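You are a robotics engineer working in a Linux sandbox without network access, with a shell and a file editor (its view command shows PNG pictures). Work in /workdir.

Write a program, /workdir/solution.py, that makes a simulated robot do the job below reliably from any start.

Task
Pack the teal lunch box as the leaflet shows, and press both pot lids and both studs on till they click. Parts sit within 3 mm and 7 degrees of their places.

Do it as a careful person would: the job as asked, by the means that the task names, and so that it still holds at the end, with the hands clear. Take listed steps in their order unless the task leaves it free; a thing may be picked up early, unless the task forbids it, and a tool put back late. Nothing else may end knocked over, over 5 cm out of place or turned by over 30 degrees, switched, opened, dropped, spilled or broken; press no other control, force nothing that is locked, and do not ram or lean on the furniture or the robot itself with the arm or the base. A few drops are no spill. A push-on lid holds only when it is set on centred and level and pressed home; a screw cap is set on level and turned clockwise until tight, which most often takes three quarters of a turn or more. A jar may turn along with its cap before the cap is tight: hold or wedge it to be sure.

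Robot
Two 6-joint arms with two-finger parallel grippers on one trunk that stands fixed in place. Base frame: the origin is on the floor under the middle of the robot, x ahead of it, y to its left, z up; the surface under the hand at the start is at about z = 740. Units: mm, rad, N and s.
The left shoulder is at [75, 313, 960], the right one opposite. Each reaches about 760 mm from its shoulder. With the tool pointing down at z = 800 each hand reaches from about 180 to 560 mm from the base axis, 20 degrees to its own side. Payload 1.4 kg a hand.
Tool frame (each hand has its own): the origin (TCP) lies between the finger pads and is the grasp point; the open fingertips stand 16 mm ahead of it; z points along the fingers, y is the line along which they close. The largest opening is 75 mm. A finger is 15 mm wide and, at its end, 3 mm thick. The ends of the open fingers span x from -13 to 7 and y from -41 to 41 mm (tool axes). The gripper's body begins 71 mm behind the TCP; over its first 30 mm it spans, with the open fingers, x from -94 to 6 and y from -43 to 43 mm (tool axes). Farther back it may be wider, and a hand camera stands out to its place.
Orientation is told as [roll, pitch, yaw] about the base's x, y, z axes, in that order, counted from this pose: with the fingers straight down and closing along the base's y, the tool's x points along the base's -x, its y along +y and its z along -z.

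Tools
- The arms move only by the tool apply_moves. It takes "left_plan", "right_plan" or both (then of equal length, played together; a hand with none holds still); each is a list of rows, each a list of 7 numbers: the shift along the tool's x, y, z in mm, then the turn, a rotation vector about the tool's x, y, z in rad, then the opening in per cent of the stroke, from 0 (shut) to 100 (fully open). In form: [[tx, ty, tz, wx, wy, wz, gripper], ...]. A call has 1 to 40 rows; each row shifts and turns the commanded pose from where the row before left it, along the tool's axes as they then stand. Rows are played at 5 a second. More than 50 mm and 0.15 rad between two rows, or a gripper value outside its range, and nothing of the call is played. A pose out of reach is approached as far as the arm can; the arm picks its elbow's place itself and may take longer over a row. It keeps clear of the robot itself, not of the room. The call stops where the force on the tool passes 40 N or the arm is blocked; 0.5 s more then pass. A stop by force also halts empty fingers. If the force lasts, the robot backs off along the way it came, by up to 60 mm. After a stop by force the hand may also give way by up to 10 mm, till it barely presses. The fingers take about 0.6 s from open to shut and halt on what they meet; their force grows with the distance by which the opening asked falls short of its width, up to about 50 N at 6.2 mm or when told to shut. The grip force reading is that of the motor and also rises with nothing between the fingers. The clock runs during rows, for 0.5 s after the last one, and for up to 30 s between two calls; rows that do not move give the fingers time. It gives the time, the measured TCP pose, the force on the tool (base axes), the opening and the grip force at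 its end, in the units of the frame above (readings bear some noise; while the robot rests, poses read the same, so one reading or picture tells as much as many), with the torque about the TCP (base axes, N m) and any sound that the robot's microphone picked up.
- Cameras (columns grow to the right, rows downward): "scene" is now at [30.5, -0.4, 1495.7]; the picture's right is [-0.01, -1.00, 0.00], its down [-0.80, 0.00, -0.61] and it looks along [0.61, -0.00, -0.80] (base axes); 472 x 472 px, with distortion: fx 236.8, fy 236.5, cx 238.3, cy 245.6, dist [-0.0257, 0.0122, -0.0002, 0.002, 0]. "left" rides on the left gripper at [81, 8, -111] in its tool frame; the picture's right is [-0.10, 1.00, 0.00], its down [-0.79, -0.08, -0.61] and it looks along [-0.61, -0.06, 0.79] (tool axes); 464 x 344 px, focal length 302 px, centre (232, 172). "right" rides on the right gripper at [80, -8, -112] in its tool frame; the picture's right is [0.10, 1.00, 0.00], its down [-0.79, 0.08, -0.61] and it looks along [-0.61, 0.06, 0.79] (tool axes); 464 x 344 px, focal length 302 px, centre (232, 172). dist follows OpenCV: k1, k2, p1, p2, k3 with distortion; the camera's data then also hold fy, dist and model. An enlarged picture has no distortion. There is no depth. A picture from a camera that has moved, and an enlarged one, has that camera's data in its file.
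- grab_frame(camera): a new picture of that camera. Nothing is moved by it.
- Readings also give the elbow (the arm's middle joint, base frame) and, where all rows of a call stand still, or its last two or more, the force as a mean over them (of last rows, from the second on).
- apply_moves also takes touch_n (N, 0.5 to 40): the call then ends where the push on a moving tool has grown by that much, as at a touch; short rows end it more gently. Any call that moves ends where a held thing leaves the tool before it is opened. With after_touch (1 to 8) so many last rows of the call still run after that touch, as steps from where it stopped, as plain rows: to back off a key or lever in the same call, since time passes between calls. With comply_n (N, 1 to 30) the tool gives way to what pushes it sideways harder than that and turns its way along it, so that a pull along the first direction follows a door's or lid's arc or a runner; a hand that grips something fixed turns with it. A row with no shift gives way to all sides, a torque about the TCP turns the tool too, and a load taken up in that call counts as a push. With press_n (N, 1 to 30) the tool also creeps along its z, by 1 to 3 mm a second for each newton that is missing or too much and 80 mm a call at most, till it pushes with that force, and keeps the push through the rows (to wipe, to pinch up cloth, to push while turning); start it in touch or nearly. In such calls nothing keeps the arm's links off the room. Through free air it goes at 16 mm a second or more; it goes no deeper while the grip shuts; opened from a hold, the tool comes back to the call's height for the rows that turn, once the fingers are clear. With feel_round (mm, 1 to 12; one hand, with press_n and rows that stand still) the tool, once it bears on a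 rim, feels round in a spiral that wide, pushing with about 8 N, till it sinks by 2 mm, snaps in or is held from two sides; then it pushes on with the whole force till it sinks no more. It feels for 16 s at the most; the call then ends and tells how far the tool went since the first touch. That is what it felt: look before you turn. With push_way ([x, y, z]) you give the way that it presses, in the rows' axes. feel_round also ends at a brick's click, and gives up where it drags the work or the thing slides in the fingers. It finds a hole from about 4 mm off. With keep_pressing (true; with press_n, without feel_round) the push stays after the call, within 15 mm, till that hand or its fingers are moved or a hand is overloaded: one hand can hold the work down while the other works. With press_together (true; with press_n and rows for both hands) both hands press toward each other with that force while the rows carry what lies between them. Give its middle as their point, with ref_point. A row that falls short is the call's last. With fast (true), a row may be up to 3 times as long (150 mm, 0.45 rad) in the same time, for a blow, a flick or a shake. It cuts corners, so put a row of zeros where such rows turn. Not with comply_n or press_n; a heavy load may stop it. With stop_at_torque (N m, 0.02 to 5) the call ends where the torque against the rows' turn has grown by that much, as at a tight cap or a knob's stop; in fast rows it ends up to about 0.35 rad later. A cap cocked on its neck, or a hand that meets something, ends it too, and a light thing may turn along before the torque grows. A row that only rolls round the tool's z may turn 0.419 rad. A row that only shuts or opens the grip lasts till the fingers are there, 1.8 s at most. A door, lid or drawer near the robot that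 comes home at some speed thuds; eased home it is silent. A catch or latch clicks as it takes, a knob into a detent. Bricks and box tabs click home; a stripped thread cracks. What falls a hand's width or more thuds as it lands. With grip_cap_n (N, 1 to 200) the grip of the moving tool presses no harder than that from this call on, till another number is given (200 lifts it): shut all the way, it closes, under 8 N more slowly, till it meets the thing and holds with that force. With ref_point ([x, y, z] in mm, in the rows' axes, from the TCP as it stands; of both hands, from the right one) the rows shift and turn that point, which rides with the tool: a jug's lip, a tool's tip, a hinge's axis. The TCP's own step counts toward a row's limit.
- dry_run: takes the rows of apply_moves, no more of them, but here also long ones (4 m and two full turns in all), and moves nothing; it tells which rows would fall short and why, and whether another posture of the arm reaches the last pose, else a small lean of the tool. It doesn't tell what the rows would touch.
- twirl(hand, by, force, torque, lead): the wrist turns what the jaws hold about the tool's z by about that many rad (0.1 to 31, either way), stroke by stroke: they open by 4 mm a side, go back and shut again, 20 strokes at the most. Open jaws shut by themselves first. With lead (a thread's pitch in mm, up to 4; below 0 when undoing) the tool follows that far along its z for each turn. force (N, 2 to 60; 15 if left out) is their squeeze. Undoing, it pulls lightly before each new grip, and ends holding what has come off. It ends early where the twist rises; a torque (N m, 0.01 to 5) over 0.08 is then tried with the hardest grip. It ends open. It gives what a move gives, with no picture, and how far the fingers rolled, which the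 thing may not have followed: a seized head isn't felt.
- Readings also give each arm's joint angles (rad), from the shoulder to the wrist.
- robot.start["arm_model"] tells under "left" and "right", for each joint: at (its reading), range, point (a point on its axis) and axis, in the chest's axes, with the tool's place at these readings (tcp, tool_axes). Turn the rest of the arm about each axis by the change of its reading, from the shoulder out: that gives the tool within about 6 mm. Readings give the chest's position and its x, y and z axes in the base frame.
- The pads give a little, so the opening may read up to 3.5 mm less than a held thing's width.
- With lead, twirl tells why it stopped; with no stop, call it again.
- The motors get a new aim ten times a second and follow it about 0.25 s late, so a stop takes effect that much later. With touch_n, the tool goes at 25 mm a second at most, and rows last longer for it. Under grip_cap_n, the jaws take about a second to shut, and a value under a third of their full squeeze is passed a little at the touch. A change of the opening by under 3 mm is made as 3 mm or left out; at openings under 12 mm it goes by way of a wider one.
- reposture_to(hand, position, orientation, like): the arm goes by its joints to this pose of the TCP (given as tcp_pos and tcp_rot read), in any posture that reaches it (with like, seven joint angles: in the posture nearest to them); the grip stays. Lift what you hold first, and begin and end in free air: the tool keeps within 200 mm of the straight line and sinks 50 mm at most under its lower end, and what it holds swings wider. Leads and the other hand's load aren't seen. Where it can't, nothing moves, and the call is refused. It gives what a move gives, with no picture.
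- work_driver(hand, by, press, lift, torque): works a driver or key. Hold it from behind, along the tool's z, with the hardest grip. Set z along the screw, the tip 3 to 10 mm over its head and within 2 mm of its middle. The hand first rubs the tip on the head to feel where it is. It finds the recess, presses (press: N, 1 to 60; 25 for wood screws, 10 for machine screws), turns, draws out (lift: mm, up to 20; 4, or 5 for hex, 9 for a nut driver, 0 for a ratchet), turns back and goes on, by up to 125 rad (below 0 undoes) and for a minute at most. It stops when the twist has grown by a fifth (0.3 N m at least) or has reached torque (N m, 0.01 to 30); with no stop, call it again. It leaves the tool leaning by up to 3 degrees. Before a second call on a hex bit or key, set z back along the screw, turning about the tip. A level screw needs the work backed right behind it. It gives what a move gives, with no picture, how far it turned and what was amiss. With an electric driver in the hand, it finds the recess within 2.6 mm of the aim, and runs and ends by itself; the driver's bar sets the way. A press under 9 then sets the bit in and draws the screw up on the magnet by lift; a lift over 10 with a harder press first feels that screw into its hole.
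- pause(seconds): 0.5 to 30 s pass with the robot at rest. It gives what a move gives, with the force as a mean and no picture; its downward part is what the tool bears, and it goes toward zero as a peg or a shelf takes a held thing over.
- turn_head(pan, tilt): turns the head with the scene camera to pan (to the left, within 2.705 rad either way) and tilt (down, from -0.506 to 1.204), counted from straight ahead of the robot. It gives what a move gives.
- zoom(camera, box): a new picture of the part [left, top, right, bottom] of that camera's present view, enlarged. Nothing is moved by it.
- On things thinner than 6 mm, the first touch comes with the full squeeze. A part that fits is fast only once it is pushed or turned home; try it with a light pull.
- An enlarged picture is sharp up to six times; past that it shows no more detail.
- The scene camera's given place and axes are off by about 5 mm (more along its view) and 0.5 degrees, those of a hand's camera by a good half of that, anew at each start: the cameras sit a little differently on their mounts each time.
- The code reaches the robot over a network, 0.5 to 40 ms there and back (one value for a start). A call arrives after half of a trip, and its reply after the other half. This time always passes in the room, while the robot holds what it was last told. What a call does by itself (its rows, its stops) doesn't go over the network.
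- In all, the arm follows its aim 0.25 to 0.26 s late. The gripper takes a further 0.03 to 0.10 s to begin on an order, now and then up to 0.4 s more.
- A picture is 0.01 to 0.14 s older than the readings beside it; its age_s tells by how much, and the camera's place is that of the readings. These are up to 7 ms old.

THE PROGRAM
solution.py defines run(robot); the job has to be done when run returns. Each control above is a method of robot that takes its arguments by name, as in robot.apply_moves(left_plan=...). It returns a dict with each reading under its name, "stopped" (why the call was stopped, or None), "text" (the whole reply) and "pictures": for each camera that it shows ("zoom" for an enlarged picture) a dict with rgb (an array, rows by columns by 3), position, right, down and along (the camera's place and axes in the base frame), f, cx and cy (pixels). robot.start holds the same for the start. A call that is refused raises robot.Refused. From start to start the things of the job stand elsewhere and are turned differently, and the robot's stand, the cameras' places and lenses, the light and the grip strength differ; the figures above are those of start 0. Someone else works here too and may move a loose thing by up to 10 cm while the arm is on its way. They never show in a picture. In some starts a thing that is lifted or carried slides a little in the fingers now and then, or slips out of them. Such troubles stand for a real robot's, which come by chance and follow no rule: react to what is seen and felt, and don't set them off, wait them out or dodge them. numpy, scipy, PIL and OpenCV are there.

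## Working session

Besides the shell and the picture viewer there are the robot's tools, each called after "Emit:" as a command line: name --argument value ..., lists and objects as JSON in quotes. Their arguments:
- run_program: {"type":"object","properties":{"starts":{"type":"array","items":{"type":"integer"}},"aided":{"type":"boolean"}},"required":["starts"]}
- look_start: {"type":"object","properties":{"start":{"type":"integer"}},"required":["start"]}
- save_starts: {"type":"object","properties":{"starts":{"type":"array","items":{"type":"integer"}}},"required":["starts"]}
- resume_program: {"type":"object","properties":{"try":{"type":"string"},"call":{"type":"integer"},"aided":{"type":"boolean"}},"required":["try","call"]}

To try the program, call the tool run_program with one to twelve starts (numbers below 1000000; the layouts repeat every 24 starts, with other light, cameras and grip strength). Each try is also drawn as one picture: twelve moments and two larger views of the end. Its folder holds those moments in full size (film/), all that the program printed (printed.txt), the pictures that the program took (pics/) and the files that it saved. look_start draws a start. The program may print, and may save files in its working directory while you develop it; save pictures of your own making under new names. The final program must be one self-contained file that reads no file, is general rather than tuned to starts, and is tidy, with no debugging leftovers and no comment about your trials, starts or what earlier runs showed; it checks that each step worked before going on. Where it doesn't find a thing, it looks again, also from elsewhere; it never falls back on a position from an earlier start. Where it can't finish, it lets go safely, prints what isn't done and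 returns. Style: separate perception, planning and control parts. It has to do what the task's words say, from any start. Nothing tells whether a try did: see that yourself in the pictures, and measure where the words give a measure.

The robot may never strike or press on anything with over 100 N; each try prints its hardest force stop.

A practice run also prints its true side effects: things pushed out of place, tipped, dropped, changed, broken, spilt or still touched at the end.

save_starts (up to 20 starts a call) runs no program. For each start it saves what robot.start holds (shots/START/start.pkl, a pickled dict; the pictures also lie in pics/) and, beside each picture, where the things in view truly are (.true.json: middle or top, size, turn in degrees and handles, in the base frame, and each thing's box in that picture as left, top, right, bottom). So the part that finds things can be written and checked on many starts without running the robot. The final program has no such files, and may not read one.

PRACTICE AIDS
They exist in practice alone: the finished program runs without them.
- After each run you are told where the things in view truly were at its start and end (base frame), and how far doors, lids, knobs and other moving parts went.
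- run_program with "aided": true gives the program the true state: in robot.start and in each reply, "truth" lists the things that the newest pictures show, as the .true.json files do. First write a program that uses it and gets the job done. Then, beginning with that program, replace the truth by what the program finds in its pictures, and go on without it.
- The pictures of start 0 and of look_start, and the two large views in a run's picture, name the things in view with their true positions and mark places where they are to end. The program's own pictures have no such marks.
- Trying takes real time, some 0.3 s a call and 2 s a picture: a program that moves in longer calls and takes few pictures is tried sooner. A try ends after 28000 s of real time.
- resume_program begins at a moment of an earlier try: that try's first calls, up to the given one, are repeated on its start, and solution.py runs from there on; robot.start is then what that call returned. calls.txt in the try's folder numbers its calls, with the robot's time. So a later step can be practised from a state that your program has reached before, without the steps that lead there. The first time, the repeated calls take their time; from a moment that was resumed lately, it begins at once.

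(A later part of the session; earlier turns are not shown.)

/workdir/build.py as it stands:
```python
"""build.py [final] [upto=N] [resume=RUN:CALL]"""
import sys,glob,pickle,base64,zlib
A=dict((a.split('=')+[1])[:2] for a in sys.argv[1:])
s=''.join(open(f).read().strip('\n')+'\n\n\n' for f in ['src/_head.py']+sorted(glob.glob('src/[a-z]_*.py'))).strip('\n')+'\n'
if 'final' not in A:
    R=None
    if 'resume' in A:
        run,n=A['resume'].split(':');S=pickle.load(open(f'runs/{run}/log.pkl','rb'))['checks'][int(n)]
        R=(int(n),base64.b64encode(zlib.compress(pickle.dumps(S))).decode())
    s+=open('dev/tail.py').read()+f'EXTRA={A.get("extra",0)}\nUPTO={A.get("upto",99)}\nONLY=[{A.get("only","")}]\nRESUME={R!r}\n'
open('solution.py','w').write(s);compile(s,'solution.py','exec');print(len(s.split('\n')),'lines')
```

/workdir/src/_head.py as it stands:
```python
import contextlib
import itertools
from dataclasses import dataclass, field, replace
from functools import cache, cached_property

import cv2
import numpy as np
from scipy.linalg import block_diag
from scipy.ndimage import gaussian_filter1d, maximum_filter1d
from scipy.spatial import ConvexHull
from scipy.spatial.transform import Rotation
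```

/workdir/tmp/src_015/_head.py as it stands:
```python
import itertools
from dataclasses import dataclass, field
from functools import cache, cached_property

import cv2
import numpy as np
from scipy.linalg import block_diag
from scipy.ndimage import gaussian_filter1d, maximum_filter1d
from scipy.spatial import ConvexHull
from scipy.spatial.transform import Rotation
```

```bash
cd /workdir && wc -l src/* build.py dev/*.py
```

```text
    13 src/_head.py
   134 src/a_geom.py
    65 src/b_kin.py
   251 src/c_parts.py
   322 src/d_vision.py
   333 src/e_world.py
   116 src/f_eyes.py
   337 src/g_plan.py
   151 src/h_arm.py
   270 src/i_job.py
    11 build.py
    48 dev/ba.py
    43 dev/base0.py
    43 dev/base1.py
    42 dev/boxfit.py
    30 dev/boxfit2.py
    16 dev/boxfit3.py
    29 dev/col1.py
    27 dev/col2.py
    36 dev/common.py
    23 dev/crops.py
    15 dev/dbg.py
    32 dev/dry.py
     8 dev/e1.py
     4 dev/e10.py
    19 dev/e2.py
     7 dev/e3.py
     7 dev/e4.py
     8 dev/e5.py
    20 dev/e6.py
    12 dev/e7.py
    13 dev/e8.py
    15 dev/e9.py
     6 dev/ed.py
    16 dev/ex12.py
    15 dev/ex12b.py
    57 dev/finger.py
    45 dev/finger2.py
    17 dev/jn.py
    13 dev/jn2.py
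    31 dev/kin.py
    31 dev/kinfit.py
    21 dev/kinfit2.py
    40 dev/kinfit3.py
    26 dev/pf1.py
    42 dev/pf2.py
    13 dev/pf3.py
    48 dev/pfit.py
    38 dev/pl1.py
    39 dev/rp.py
    29 dev/sv1.py
    13 dev/t1.py
   144 dev/tail.py
   103 dev/vis0.py
    51 dev/x9.py
  3338 total
```

```bash
cd /workdir && cat src/i_job.py
```

```text
# ----------------------------------------------------------------------------------------------
# Control: the job, step by step
# ----------------------------------------------------------------------------------------------

class Job:
    ATTEMPTS = 10  # for any one step

    def __init__(self, robot):
        self.robot, self.world = robot, World()
        self.arms = {hand: Arm(robot, hand) for hand in HANDS}
        self.eyes = Eyes(robot, self.world)
        self.planner = Planner(self.world, {hand: arm.mount for hand, arm in self.arms.items()})
        self.done = {}  # seat: the thing that is in it

    def do(self):
        """Tells whether all seats were filled; either way the hands end empty and clear."""
        finished = self.persist(self.prepare) and all(self.persist(self.fill, seat) for seat in LEAFLET)
        self.persist(self.retire)
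        return finished

    def persist(self, step, *arguments):
        """Repeat a step till it tells that it has worked."""
        troubled = False
        for _ in range(self.ATTEMPTS):
            try:
                if troubled:
                    self.recover()
                troubled = False
                if step(*arguments):
                    return True
            except Trouble as trouble:
                print(f"Trying again: {trouble}")
                troubled = True
        return False

    def recover(self):
        """Get both hands clear of all things, and empty unless they are seen to hold their load; then look anew."""
        for arm in self.arms.values():
            if arm.load is None and not arm.opening:
                arm.open(arm.width + 10)
            self.rise(arm)
            if arm.load is not None and arm.width < min(3.0, arm.load.width - 4):
                arm.load.lose(arm.pose)
                arm.load = None
            if arm.load is not None and arm.load not in self.eyes.look(arm):
                self.set_down(arm)
        self.survey()

    def retire(self):
        for arm in self.arms.values():
            if arm.load is not None:
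                self.set_down(arm)
        self.clear()
        return True

    # Getting about

    def travel(self, arm, goal):
        """Bring the hand above a pose, clear of all things."""
        if arm.load is None:
            arm.opening = STROKE
        arm.move(*self.planner.route(arm.hand, arm.pose, goal, arm.load), rest=1)

    def rise(self, arm):
        arm.move(self.planner.route(arm.hand, arm.pose, arm.pose, arm.load)[0], stride=18)

    def clear(self, but=None):
        for arm in self.arms.values():
            if arm is not but and gap(arm.pose, arm.park)[0] > 60:
                self.travel(arm, arm.park)

    def use(self, hand):
        self.clear(but=self.arms[hand])
        return self.arms[hand]

    # Looking

    def prepare(self):
        """Find the things, and learn the arms' errors from the box. Tells whether that stood still meanwhile."""
        box = self.world.box
        self.world.forget()
        for arm in self.arms.values():
            arm.mount.forget()
        self.robot.turn_head(pan=0.0, tilt=1.0)
        self.survey()
        before = box.pose
        if before is None or not all(self.calibrate(self.use(hand)) for hand in reversed(HANDS)):
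            return False
        self.survey()
        if box.pose is None or np.any(np.array(gap(box.pose, before)) > (6.0, 3.0)):
            return False
        self.scout(self.world.things)
        return True

    def calibrate(self, arm):
        """Tells whether the hand has seen the box from several sides."""
        views = (self.regard(arm, self.world.box.pose[:3, 3], 250, roll, gauge=True) for roll in (0.0, 1.2, -1.2))
        return sum(self.world.box in seen for seen in views) >= 2

    def survey(self):
        self.clear()
        self.eyes.survey()

    def regard(self, arm, point, distance, roll=0.0, gauge=False):
        """Look at a point with a hand's camera. Gives the known things that are seen."""
        viewpoint = self.planner.viewpoint(arm.hand, point, distance, roll)
        if viewpoint is None:
            return set()
        self.travel(arm, viewpoint)
        return self.eyes.look(arm, gauge)

    def scout(self, things):
        """Search the table with the hands' cameras while any of the things is lost."""
        spots = [thing.spot for thing in things if thing.pose is None and thing.spot is not None]
        for point in spots + self.planner.lookouts():
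            if any(thing.pose is None for thing in things):
                self.regard(self.use("left" if point[1] > 0 else "right"), point, 280)
                self.world.search(self.eyes.last, self.world.lost())

    def find(self, arm, thing, guesses):
        """Look for a thing that the last picture did not bear out: in that picture, then from farther off."""
        thing.lose(guesses[0][0])
        for again in (False, True):
            if thing.pose is None:
                if again:
                    self.regard(arm, thing.spot, 260)
                self.world.seek(self.eyes.last, thing, guesses, 0.55, JOGGED)
                self.world.search(self.eyes.last, [thing])
        if thing.pose is not None:
            self.eyes.missed.discard(thing)

    def watch(self, arm, *things):
        """Look, and make sure that the load and those things are seen, and that nothing has gone from its place."""
        seen = self.eyes.look(arm)
        self.eyes.missed |= set(things) - seen - self.eyes.unclear
        if arm.load not in seen:
            raise Trouble(f"the {arm.load} is not seen in the fingers")
        if self.eyes.missed:
            raise Trouble(f"the {next(iter(self.eyes.missed))} is not where it was")

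    # Filling a seat

    def goal(self, seat):
        if self.world.box.pose is None:
            raise Trouble("the lunch box is not found")
        return self.world.box.pose @ (seat.pose if seat.base is None else self.done[seat.base].packed @ seat.pose)

    def fill(self, seat):
        """Bring a part one leg nearer to a seat. Tells whether one is in it."""
        if not self.filled(seat):
            self.carry(seat)
        return self.filled(seat)

    def filled(self, seat):
        for thing in self.world.loose(seat.kind):
            if seat not in self.done and (thing.clicked if seat.snap else self.sits(thing, seat)):
                thing.pose = thing.pose if self.sits(thing, seat) else self.goal(seat)
                self.world.pack(thing)
                self.done[seat], self.eyes.unclear = thing, set()
        return seat in self.done

    def sits(self, thing, seat):
        if thing.pose is None:
            return False
        distance, angle = gap(thing.pose, thing.kind.likest(self.goal(seat), thing.pose))
        return distance < (4.0 if seat.entry else 2.3) and angle < 5.0

    def carry(self, seat):
        arm, direct = next((arm for arm in self.arms.values() if arm.load is not None), None), True
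        if arm is None:
            thing, leg = self.choose(seat)
            arm, direct = self.use(leg.hand), leg.direct
            if not self.take(arm, thing, leg):
                return
        turned = self.planner.put_down(arm.hand, arm.load, self.goal(seat)) if direct else None
        if turned is None or not self.put_in(arm, seat, turned):
            self.set_down(arm, self.goal(seat))

    def choose(self, seat):
        """The part that is best taken for a seat, and how."""
        free = self.world.loose(seat.kind)
        if self.eyes.missed or any(thing.pose is None for thing in free):
            self.survey()
        if all(thing.pose is None for thing in free):
            self.scout(free[:1])
        legs = [(thing, self.planner.first_leg(thing, self.goal(seat))) for thing in free if thing.pose is not None]
        legs = [(thing, leg) for thing, leg in legs if leg is not None]
        if not legs:
            raise Trouble(f"no {seat} is found that can be taken")
        return min(legs, key=lambda item: item[1].cost)

    def take(self, arm, thing, leg):
        """Pick a thing up; but not if, from near by, it lies otherwise than was planned for."""
        planned = thing.pose
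        self.travel(arm, planned @ leg.grasp @ skewed(leg.skew))
        if thing not in self.eyes.look(arm):
            self.find(arm, thing, [(planned, LYING_LEVEL)])
            return False
        if self.eyes.missed or max(gap(thing.pose, planned)) > 10:
            return False
        target = thing.pose @ leg.grasp @ skewed(leg.skew)
        arm.opening = self.planner.opening(target, leg.width + 0.4 * abs(leg.skew), thing)
        arm.settle(within_reach(arm.mount, raised(target, arm.height(target) - 8)), 2.0)
        arm.move([target], stride=12)
        arm.settle(target, 1.5)
        slip = difference(inverse(thing.pose @ leg.grasp) @ arm.pose @ skewed(-leg.skew), np.eye(4))
        grip = inverse(leg.grasp @ nudged(np.eye(4), slip * (1, 0, 1, 0, 1, 0)))
        arm.shut(thing.kind.squeeze)
        if leg.skew:
            arm.move([tipped(thing, arm.pose, grip)], stride=4, free=False)
        if not leg.width - (15 if thing.kind.soft else 5.5) < arm.width < leg.width + 3 + 0.3 * abs(leg.skew):
            raise Trouble(f"the fingers did not close on the {thing}")
        thing.grip = thing.taken = grip
        thing.width, arm.load = leg.width, thing
        up = (arm.pose @ grip @ inverse(thing.pose))[:3, 2]
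        arm.move([shift(*12 * up) @ arm.pose], stride=6)
        self.rise(arm)
        self.watch(arm)
        return True

    def set_down(self, arm, goal=None):
        """Put the load on a free spot of the table, where it is best taken anew for the goal; or else back."""
        spot = self.planner.stopover(arm.hand, arm.load, goal)
        spot = None if spot is None else self.planner.put_down(arm.hand, arm.load, spot)
        spot = arm.load.pose if spot is None else spot
        self.travel(arm, spot @ inverse(arm.load.grip))
        self.eyes.look(arm)
        target = spot @ inverse(arm.load.grip)
        arm.settle(raised(target, 8), 2.0)
        arm.move([raised(target, 0.5)], stride=4, free=False)
        self.let_go(arm, spot[2, 3])

    def put_in(self, arm, seat, turned):
        """Bring the load into its seat and let it go. Tells whether it went in."""
        thing, above = arm.load, seat.entry + 5 if seat.entry else 36

        def target(height=0.0):
            return raised(thing.kind.likest(self.goal(seat), turned) @ inverse(thing.grip), height)

        self.travel(arm, turned @ inverse(thing.grip))
        self.watch(arm, self.world.box)
        arm.settle(target(arm.height(target()) - 6), 2.0)
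        for _ in range(3):
            arm.move([target(above)], stride=12)
            self.watch(arm)
            arm.settle(target(above), 1.5)
            if arm.insert(target(seat.snap), seat.entry - seat.snap) if seat.entry else arm.place(target()):
                thing.clicked = seat.snap > 0 and arm.press(target())
                self.let_go(arm, self.goal(seat)[2, 3])
                return True
        self.rise(arm)
        return False

    def let_go(self, arm, level):
        """Open the fingers, rise, and see how the thing lies; its origin should be at that level."""
        thing = arm.load
        left_at = arm.pose @ thing.grip
        resting = raised(levelled(left_at), level - left_at[2, 3])
        thing.pose, thing.spread, thing.grip, arm.load = resting, LET_GO, None, None
        arm.open(self.planner.opening(arm.pose, thing.width, thing))
        self.rise(arm)
        arm.open(STROKE)
        if thing not in self.eyes.look(arm) and not thing.clicked:
            self.find(arm, thing, [(resting, LYING_LEVEL), (left_at, LYING_ANYHOW)])


def run(robot):
    job = Job(robot)
    if not job.do():
        print("Not done:", ", ".join(str(seat) for seat in LEAFLET if seat not in job.done))
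```

```bash
cd /workdir && cat src/_head.py src/a_geom.py src/b_kin.py src/c_parts.py
```

```text
import contextlib
import itertools
from dataclasses import dataclass, field, replace
from functools import cache, cached_property

import cv2
import numpy as np
from scipy.linalg import block_diag
from scipy.ndimage import gaussian_filter1d, maximum_filter1d
from scipy.spatial import ConvexHull
from scipy.spatial.transform import Rotation


# ----------------------------------------------------------------------------------------------
# Geometry
# ----------------------------------------------------------------------------------------------

EX, EY, EZ = np.eye(3)
DOWN = np.diag([-1.0, 1.0, -1.0])  # tool axes with the fingers down, closing along the base's y


def unit(v):
    return np.asarray(v, float) / (np.linalg.norm(v, axis=-1, keepdims=True) + 1e-12)


def turn(vector):
    return cv2.Rodrigues(np.asarray(vector, float))[0]


def turn_vector(R):
    return Rotation.from_matrix(R).as_rotvec()


def turn_onto(a, b):
    """The smallest rotation that takes the direction a to b."""
    axis = np.cross(a, b)
    return turn(unit(axis) * np.arctan2(np.linalg.norm(axis), np.dot(a, b)))


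def pose(R=np.eye(3), p=(0, 0, 0)):
    T = np.eye(4)
    T[:3, :3], T[:3, 3] = R, p
    return T


def shift(x, y, z):
    return pose(p=(x, y, z))


def spin(axis, degrees):
    return pose(turn(axis * np.radians(degrees)))


def inverse(T):
    return pose(T[:3, :3].T, -T[:3, :3].T @ T[:3, 3])


def apply(T, points):
    return np.asarray(points, float) @ T[:3, :3].T + T[:3, 3]


def nudged(T, step):
    """T shifted by step[:3] and turned about its own origin by step[3:], in the outer axes."""
    return pose(turn(step[3:]) @ T[:3, :3], T[:3, 3] + step[:3])


def difference(T, origin):
    """The step that nudges origin onto T."""
    return np.r_[T[:3, 3] - origin[:3, 3], turn_vector(T[:3, :3] @ origin[:3, :3].T)]


def raised(T, height):
    return shift(0, 0, height) @ T


def gap(A, B):
    """Distance (mm) and angle (degrees) between two poses."""
    step = difference(A, B)
    return np.linalg.norm(step[:3]), np.degrees(np.linalg.norm(step[3:]))


def between(A, B, share):
    return nudged(A, difference(B, A) * share)


def heading(T):
    return np.degrees(np.arctan2(T[1, 0], T[0, 0]))


def ring(radius, z, count=48, centre=(0, 0)):
    angle = np.arange(count) * 2 * np.pi / count
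    return np.c_[centre[0] + radius * np.cos(angle), centre[1] + radius * np.sin(angle), np.full(count, float(z))]


def rectangle(xs, ys, z, corner=0.0):
    """Outline of a level rectangle with rounded corners."""
    points = []
    for k, (x, y) in enumerate([(xs[1] - corner, ys[1] - corner), (xs[0] + corner, ys[1] - corner),
                                (xs[0] + corner, ys[0] + corner), (xs[1] - corner, ys[0] + corner)]):
        for angle in (k + np.linspace(0, 1, 5 if corner else 1)) * np.pi / 2:
            points.append((x + corner * np.cos(angle), y + corner * np.sin(angle), z))
    return np.array(points, float)


def layers(zs, edge):
    """Heights and insets of the slices through a prism whose top and bottom edges are rounded."""
    angles = np.linspace(0, np.pi / 2, 4) if edge else [0.0]
    return [(z + way * edge * (1 - np.sin(a)), edge * (1 - np.cos(a))) for z, way in zip(zs, (1, -1)) for a in angles]


def block(xs, ys, zs, edge=0.0, corner=0.0):
    corner = max(corner, edge)
    return np.vstack([rectangle((xs[0] + d, xs[1] - d), (ys[0] + d, ys[1] - d), z, corner - d)
                      for z, d in layers(zs, edge)])


def cylinder(radius, zs, edge=0.0, centre=(0, 0), count=48):
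    return np.vstack([ring(radius - d, z, count, centre) for z, d in layers(zs, edge)])


def both(size):
    return -size / 2, size / 2


class Solid:
    """A convex body, as the planes that bound it."""

    def __init__(self, corners):
        self.corners = np.asarray(corners, float)
        planes = ConvexHull(self.corners).equations
        _, first = np.unique(planes.round(3) + 0.0, axis=0, return_index=True)
        self.normals, self.offsets = planes[first, :3], planes[first, 3]
        self.centre = (self.corners.min(0) + self.corners.max(0)) / 2
        self.radius = np.linalg.norm(self.corners - self.centre, axis=1).max()

    def distance(self, points):
        """Distance of the points from the body, never overstated; negative inside."""
        return (points @ self.normals.T + self.offsets).max(axis=-1)

    def entry(self, eye, points, margin):
        """Where the lines from the eye enter the body grown by margin, as shares of the way to the points."""
        start = self.normals @ eye + self.offsets - margin
        slope = (points - eye) @ self.normals.T
        slope[np.abs(slope) < 1e-9] = 1e-9
        share = -start / slope
        enter = np.where(slope < 0, share, 0.0).max(axis=1)
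        return np.where(enter < np.where(slope > 0, share, np.inf).min(axis=1), enter, np.inf)
# ----------------------------------------------------------------------------------------------
# Arm kinematics
# ----------------------------------------------------------------------------------------------

HANDS = ("left", "right")
HOME = np.array([0.0, 0.45, 1.6, 0.8, 0.0, 0.0])  # a posture well inside all limits


class Kinematics:
    """Closed-form kinematics of one arm. Joints: azimuth, shoulder, elbow, wrist pitch, wrist swing, roll."""

    SHOULDER_OFFSET, UPPER_ARM, WRIST = 20.0, 264.0, 74.0
    FOREARM, FOREARM_BEND = np.hypot(245.0, 60.0), np.arctan2(60.0, 245.0)
    TOOL = np.array([44.0, 0.0, 166.3])  # the TCP, seen from where the last two axes cross
    MASSES = np.array([1.3, 1.0, 0.45, 0.4, 0.6])  # kg, from the upper arm to the gripper
    LOW = np.array([-2.58, -1.53, 0.04, -1.53, -1.53, -2.059])
    HIGH = np.array([2.58, 2.05, 3.05, 1.53, 1.53, 2.059])

    def __init__(self, hand):
        self.base = np.array([60.0, 300.0 if hand == "left" else -300.0, 960.0])

    def chain(self, q):
        """Tool pose, and a point on and the direction of each joint's axis."""
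        R = turn(EZ * q[0])
        shoulder = self.base + R[:, 0] * self.SHOULDER_OFFSET
        elbow = shoulder + R @ turn(EY * q[1])[:, 2] * self.UPPER_ARM
        wrist = elbow + R @ turn(EY * (q[1] + q[2] - self.FOREARM_BEND))[:, 2] * self.FOREARM
        link = R @ turn(EY * (q[1] + q[2] + q[3]))
        cross = wrist + link[:, 2] * self.WRIST
        tool = link @ turn(EX * q[4]) @ turn(EZ * q[5])
        points = np.array([self.base, shoulder, elbow, wrist, cross, cross])
        axes = np.array([EZ, R[:, 1], R[:, 1], R[:, 1], link[:, 0], tool[:, 2]])
        return pose(tool, cross + tool @ self.TOOL), points, axes

    def joints(self, T):
        """Joint angles for tool poses (..., 4, 4); the arm is straight where they are too far."""
        R = T[..., :3, :3]
        cross = T[..., :3, 3] - R @ self.TOOL - self.base
        azimuth = np.arctan2(cross[..., 1], cross[..., 0])
        out = np.stack([np.cos(azimuth), np.sin(azimuth), 0 * azimuth], -1)
        side = np.stack([-np.sin(azimuth), np.cos(azimuth), 0 * azimuth], -1)
        x, y, z = R[..., 0], R[..., 1], R[..., 2]
        pitch = np.arctan2((z * out).sum(-1), z[..., 2]) % (2 * np.pi)
        swing = -np.arcsin(np.clip((z * side).sum(-1), -1, 1))
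        roll = np.arctan2((x * side).sum(-1), (y * side).sum(-1))
        r = (cross * out).sum(-1) - self.SHOULDER_OFFSET - self.WRIST * np.sin(pitch)
        h = cross[..., 2] - self.WRIST * np.cos(pitch)
        span = np.hypot(r, h)
        a, b = self.UPPER_ARM, self.FOREARM
        bend = np.arccos(np.clip((span ** 2 - a * a - b * b) / (2 * a * b), -1, 1))
        shoulder = np.arctan2(r, h) - np.arctan2(b * np.sin(bend), a + b * np.cos(bend))
        elbow = bend + self.FOREARM_BEND
        return np.stack([azimuth, shoulder, elbow, pitch - shoulder - elbow, swing, roll], -1)

    def ease(self, q):
        """Above 0 for joint angles that the arm can take; 1 or more where it is well inside all its limits."""
        room = np.minimum(q - self.LOW, self.HIGH - q).min(-1)
        return np.minimum((q[..., 2] - self.FOREARM_BEND - 0.35) / 0.4, (room - 0.08) / 0.2)

    def torques(self, q):
        """What the arm's weight puts on each joint (N m)."""
        T, points, axes = self.chain(q)
        middles = np.array([*(points[1:4] + points[2:5]) / 2, points[4] + 10 * T[:3, 2], apply(T, (-40, 0, -95))])
        moments = np.cross(middles - points[:, None], -9.81e-3 * self.MASSES[:, None] * EZ)
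        return np.sum(np.sum(moments * axes[:, None], axis=2) * np.triu(np.ones((6, 5)), -1), axis=1)
# ----------------------------------------------------------------------------------------------
# The parts, as convex pieces in their own axes (mm)
# ----------------------------------------------------------------------------------------------

TABLE = 740.0
ROUND = 24  # a round part is treated as having this many like sides


@dataclass(eq=False)
class Kind:
    """Shape, colours and handling of one kind of thing."""
    name: str
    size: tuple  # of the block or cylinder about the origin that the fingers take
    colours: str  # the names of those that its surface shows
    sides: int = 2  # how many turns about z leave it looking the same
    two_way: bool = True  # the same upside down
    topples: bool = True  # may lie on its side or its top
    squeeze: float = 25.0  # N
    outlines: list = field(default_factory=list)  # (corners, colour, style of the edge)
    solids: list = field(default_factory=list)  # (Solid, colour)
    seats: list = field(default_factory=list)  # (kind, pose) of what it is made to hold

    def solid(self, corners, colour=None):
        self.solids.append((Solid(corners), colour))
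        return self

    def outline(self, corners, colour, style="outer"):
        self.outlines.append((corners, colour, style))
        return self

    def piece(self, corners, colour):
        return self.solid(corners, colour).outline(corners, colour)

    def joined(self, parts):
        """The kind of thing that this one makes with other kinds in their poses on it."""
        whole = replace(self, outlines=list(self.outlines), solids=list(self.solids))
        for kind, T in parts:
            whole.outlines += [(apply(T, corners), colour, style) for corners, colour, style in kind.outlines]
            whole.solids += [(Solid(apply(T, solid.corners)), colour) for solid, colour in kind.solids]
        return whole

    def squashed(self, axis, share):
        """The same, pressed to a share of its width along an axis."""
        return replace(self, outlines=[], solids=[]).joined([(self, pose(np.eye(3) - (1 - share) * np.outer(axis, axis)))])

    @cached_property
    def corners(self):
        points = np.vstack([solid.corners for solid, _ in self.solids])
        return points[ConvexHull(points).vertices]

    @property
    def soft(self):
        return self.squeeze == GENTLE

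    @cached_property
    def radius(self):
        return np.linalg.norm(self.corners, axis=1).max()

    @cached_property
    def symmetries(self):
        return np.array([spin(EZ, 360 * k / self.sides) @ spin(EX, flip)
                         for flip in (0, 180)[:1 + self.two_way] for k in range(self.sides)])

    @cached_property
    def rests(self):
        """The ways in which it can lie on a level top, upright first."""
        lying = [spin(EX, 90)] + [spin(EY, 90)] * (self.sides == 2) + [spin(EX, 180)] * (not self.two_way)
        return [T for T in [np.eye(4)] + lying * self.topples if self.steadiness(T) > 0.1]

    def steadiness(self, T):
        """Its least width over its height, in a pose."""
        sizes = np.ptp(apply(T, self.corners), axis=0)
        return sizes[:2].min() / sizes[2]

    def standing(self, T, level):
        """T raised or lowered so that the thing's lowest point is at that level."""
        return raised(T, level - apply(T, self.corners)[:, 2].min())

    def likest(self, goal, T):
        """Of all poses in which the thing looks as it does at the goal, the nearest to T."""
        goal = max(goal @ self.symmetries, key=lambda other: np.sum(other[:3, :3] * T[:3, :3]))
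        return pose(turn_onto(T[:3, 2], goal[:3, 2]) @ T[:3, :3], goal[:3, 3]) if self.sides == ROUND else goal


def brick(name, size, colour, edge, **traits):
    return Kind(name, size, colour, **traits).piece(block(*map(both, size), edge), colour)


def drum(name, width, height, colour, edge, **traits):
    kind = Kind(name, (width, width, height), colour, sides=ROUND, **traits)
    return kind.piece(cylinder(width / 2, both(height), edge, count=36), colour)


def make_sandwich():
    kind = Kind("sandwich", (52, 52, 46), "crumb ham green", sides=4, squeeze=GENTLE)
    kind.piece(block(both(51), both(51), both(12), 2.0), "bread")
    for way in (-1, 1):
        kind.piece(block(both(51), both(51), sorted((way * 11, way * 23)), 3.1), "bread")
        kind.piece(np.vstack([rectangle(both(width), both(width), way * z, 1.0)
                              for width, z in ((53, 6.2), (53, 7.8), (52, 10.7))]), "ham green")
    return kind


def make_flapjack():
    kind = Kind("flapjack", (48, 32, 43), "brown", two_way=False, squeeze=GENTLE)
    return kind.piece(block(*map(both, kind.size), 3.0), "brown crumb")


def make_cucumber():
    kind = drum("cucumber", 34.7, 44, "green pale", 0.0, squeeze=GENTLE)
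    return kind.outline(ring(15.7, 22.05), "pale").outline(ring(15.7, -22.05), "pale")


def make_pot(colour, filling):
    kind = Kind(colour + " pot", (52, 52, 42), f"{colour} {filling}", ROUND, two_way=False, topples=False, squeeze=15.0)
    kind.piece(np.vstack([ring(26, 21), ring(24.7, -20), ring(23.7, -21)]), colour)
    return kind.outline(ring(24.3, 21.05), kind.colours, "crease")


def make_pot_lid(colour):
    return drum(colour + " pot lid", 58, 12, colour, 0.8, two_way=False, topples=False, squeeze=35.0)


def make_stud():
    kind = Kind("stud", (20, 20, 20), "lime", sides=ROUND, two_way=False, squeeze=40.0)
    kind.piece(np.vstack([ring(r, z, 24) for r, z in ((10.5, 3), (10.5, 7.6), (7.5, 9.1), (3, 10))]), "lime")
    kind.piece(cylinder(9.3, (-10, 3), count=24), "lime")
    return kind.outline(ring(4.5, -10.05, 24), "lime", "dark")


def make_lid():
    """The clear lid; its origin is in the middle of the handle's bar."""
    kind = Kind("clear lid", (68.7, 13.2, 11.2), "lime", two_way=False, topples=False, squeeze=45.0)
    kind.piece(block(both(68.7), both(13.2), both(11.2), 3.3), "lime")
    kind.solid(block(both(217), both(146), (-LID_DROP, -19.6)), "clear")
    for way in (-1, 1):
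        kind.piece(block(sorted((way * 25.1, way * 34.3)), both(13.2), (-19.6, -4.6), 1.0), "lime")
        kind.piece(cylinder(12, (-LID_DROP, EYELET - LID_DROP), centre=(way * PEG_X, 0), count=24), "lime")
    return kind


def make_box():
    """The lunch box; its origin is on the table under its middle, and x points to the pots' end."""
    kind = Kind("lunch box", (217.8, 146, RIM), "teal", sides=1, two_way=False, topples=False)
    shell = [rectangle(both(217.8 - 2 * inset), both(146 - 2 * inset), z, 6.0)
             for z, inset in ((0, 7), (0.9, 3.5), (3.5, 0.9), (7, 0), (RIM - 1.2, 0), (RIM, 1.2))]
    kind.outline(np.vstack(shell), "teal")
    kind.outline(rectangle(both(211.9), both(140.6), RIM, 1.0), "teal", "dark")
    kind.solid(block(both(215), both(144), (0, FLOOR)), "teal")
    for x in (-41.9, -22.9, 42.1):
        kind.solid(block((x - 1.4, x + 1.4), both(141), (0, PARTITION)), "teal")
        kind.outline(rectangle((x - 1.4, x + 1.4), both(142), PARTITION), "teal", "bright")
    for way in (-1, 1):
        kind.solid(block(sorted((way * 105.9, way * 108.8)), both(144), (0, RIM)), "teal")
        kind.solid(block(both(215), sorted((way * 70.3, way * 73)), (0, RIM)), "teal")
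        kind.piece(block(sorted((way * 107.6, way * 135)), both(27.4), (RIM - 5, RIM), 1.0, 1.5), "teal")
        kind.piece(np.vstack([cylinder(3.9, (RIM, PEG - 2), centre=(way * PEG_X, 0), count=16),
                              ring(2.6, PEG, 16, (way * PEG_X, 0))]), "teal")
        kind.outline(ring(30.3, COLLAR, centre=(POT_X, way * POT_Y)), "teal", "bright")
        kind.outline(ring(26.5, COLLAR, centre=(POT_X, way * POT_Y)), "teal", "dark")
        rings = np.array([ring(r, z, 10, (POT_X, way * POT_Y)) for r in (27.9, 30.3) for z in (FLOOR, COLLAR)])
        for k in range(10):
            kind.solid(rings[:, (k - 1, k)].reshape(-1, 3), "teal")
    return kind


def make_board(name, sides):
    kind = Kind(name, (308.6, 228, BOARD), "white", sides=sides, two_way=False, topples=False)
    return kind.piece(block(both(308.6), both(228), (0, BOARD), 1.0), "white")


def make_food_board():
    """The board with the dividers' rack and the ice pack's stand."""
    kind = make_board("food board", sides=1)
    kind.piece(block((75.5, 149.2), (3.8, 96.2), (BOARD, 22.8)), "wood")
    kind.piece(block((-134.4, 15.2), (74.8, 102), (BOARD, 20.5)), "wood")
    kind.seats = [(DIVIDER, shift(112, y, 35)) for y in (15, 50, 85)] + [(ICE_PACK, shift(-60, 88.5, 35))]
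    return kind


GENTLE = 3.5  # N, a squeeze that leaves no dent in soft food
FLOOR, COLLAR, PARTITION, RIM, PEG = 4.0, 15.6, 32.4, 34.0, 49.7  # heights in the box
BOARD, PEG_X, POT_X, POT_Y, LID_DROP, EYELET = 10.0, 122.1, 74.7, 35.0, 50.4, 3.8

DIVIDER = brick("divider", (61, 3, 50), "lime", 0.8)
ICE_PACK = brick("ice pack", (138, 15, 50), "blue", 3.0, squeeze=40.0)
CHEESE = brick("cheese", (48, 32, 44), "yellow", 2.0, squeeze=GENTLE)
SANDWICH, CUCUMBER, FLAPJACK = make_sandwich(), make_cucumber(), make_flapjack()
RED_POT, YELLOW_POT = make_pot("red", "jam"), make_pot("yellow", "bread")
RED_LID, YELLOW_LID = make_pot_lid("red"), make_pot_lid("yellow")
STUD, CLEAR_LID, BOX = make_stud(), make_lid(), make_box()
FOOD_BOARD, LID_BOARD = make_food_board(), make_board("lid board", sides=2)


@dataclass(eq=False)
class Seat:
    """The place of one part, in the box or on the part in another seat."""
    kind: Kind
    pose: np.ndarray
    entry: float = 0.0  # of a close fit: how far above its place the part is first guided
    snap: float = 0.0  # of a push fit: how far above its place it begins to bear
    base: "Seat" = None

    def __str__(self):
        return self.kind.name


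def seat_in_box(kind, x, y, entry=0.0, yaw=0.0, level=FLOOR, snap=0.0):
    return Seat(kind, kind.standing(shift(x, y, 0) @ spin(EZ, yaw), level), entry, snap)


POTS = [seat_in_box(kind, POT_X, y, entry=11.6) for kind, y in ((RED_POT, -POT_Y), (YELLOW_POT, POT_Y))]
LEAFLET = [
    *(seat_in_box(DIVIDER, x, y, entry=30) for x, y in ((-74.6, 0), (9.6, 24), (9.6, -24))),
    seat_in_box(ICE_PACK, -32.4, 0, entry=30, yaw=90),
    *(seat_in_box(SANDWICH, -74.6, y) for y in (35.8, -35.8)),
    *(seat_in_box(kind, 9.6, y) for kind, y in ((CHEESE, -47.8), (CUCUMBER, 0), (FLAPJACK, 47.8))),
    *POTS,
    *(Seat(lid, shift(0, 0, 18), 9.0, 2.0, pot) for lid, pot in zip((RED_LID, YELLOW_LID), POTS)),
    seat_in_box(CLEAR_LID, 0, 0, entry=16, level=RIM),
    *(seat_in_box(STUD, x, 0, entry=12, level=RIM + EYELET, snap=4.0) for x in (-PEG_X, PEG_X)),
]

PLATFORM = block((-200, 152), (-480, 480), (815, 895))  # the slab that carries the arms

# A finger from tip to root, in the tool's axes: z, least x, most x, inner face, outer face (y beyond the opening).
FINGER = np.array([(16, -3.5, 5.35, 0.2, 2.05), (14.5, -4.1, 6.15, -0.35, 2.65), (11, -5.4, 4.95, -0.9, 4.05),
                   (6, -10.4, 4.9, -0.75, 5.0), (0, -16.5, 4.9, -0.55, 6.05), (-8, -24.2, 5.2, 0.0, 7.15),
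                   (-14, -29.4, 5.9, 0.3, 8.35), (-22, -35.9, 6.1, 0.7, 11.6), (-32, -44, 6.1, 1.1, 15.7),
                   (-42, -52.2, 5.75, 1.55, 20.4), (-50, -58.8, 4.55, 1.9, 24.4)])
PALM = block((-94, 7), both(128), (-135, -52))
CAMERA = np.vstack([rectangle((0, x), both(44), z) for x, z in ((84, -94), (104, -120), (104, -135))])
WRIST = cylinder(45, (-215, -135), centre=(-44, 0), count=12)
STROKE = 75.0


def fingers(width, slices=range(len(FINGER))):
    """The pieces of both fingers between those slices, at an opening."""
    return [np.array([(x, way * (width / 2 + y), z) for z, x0, x1, y0, y1 in FINGER[first:last + 1]
                      for x in (x0, x1) for y in (y0, y1)])
            for way in (-1, 1) for first, last in itertools.pairwise(slices)]


def make_fingertips():
    kind = Kind("fingertips", (60, STROKE, 40), "black")
    for piece in fingers(STROKE, range(8)):
        kind.piece(piece, "black")
    return kind


FINGERTIPS = make_fingertips()
```

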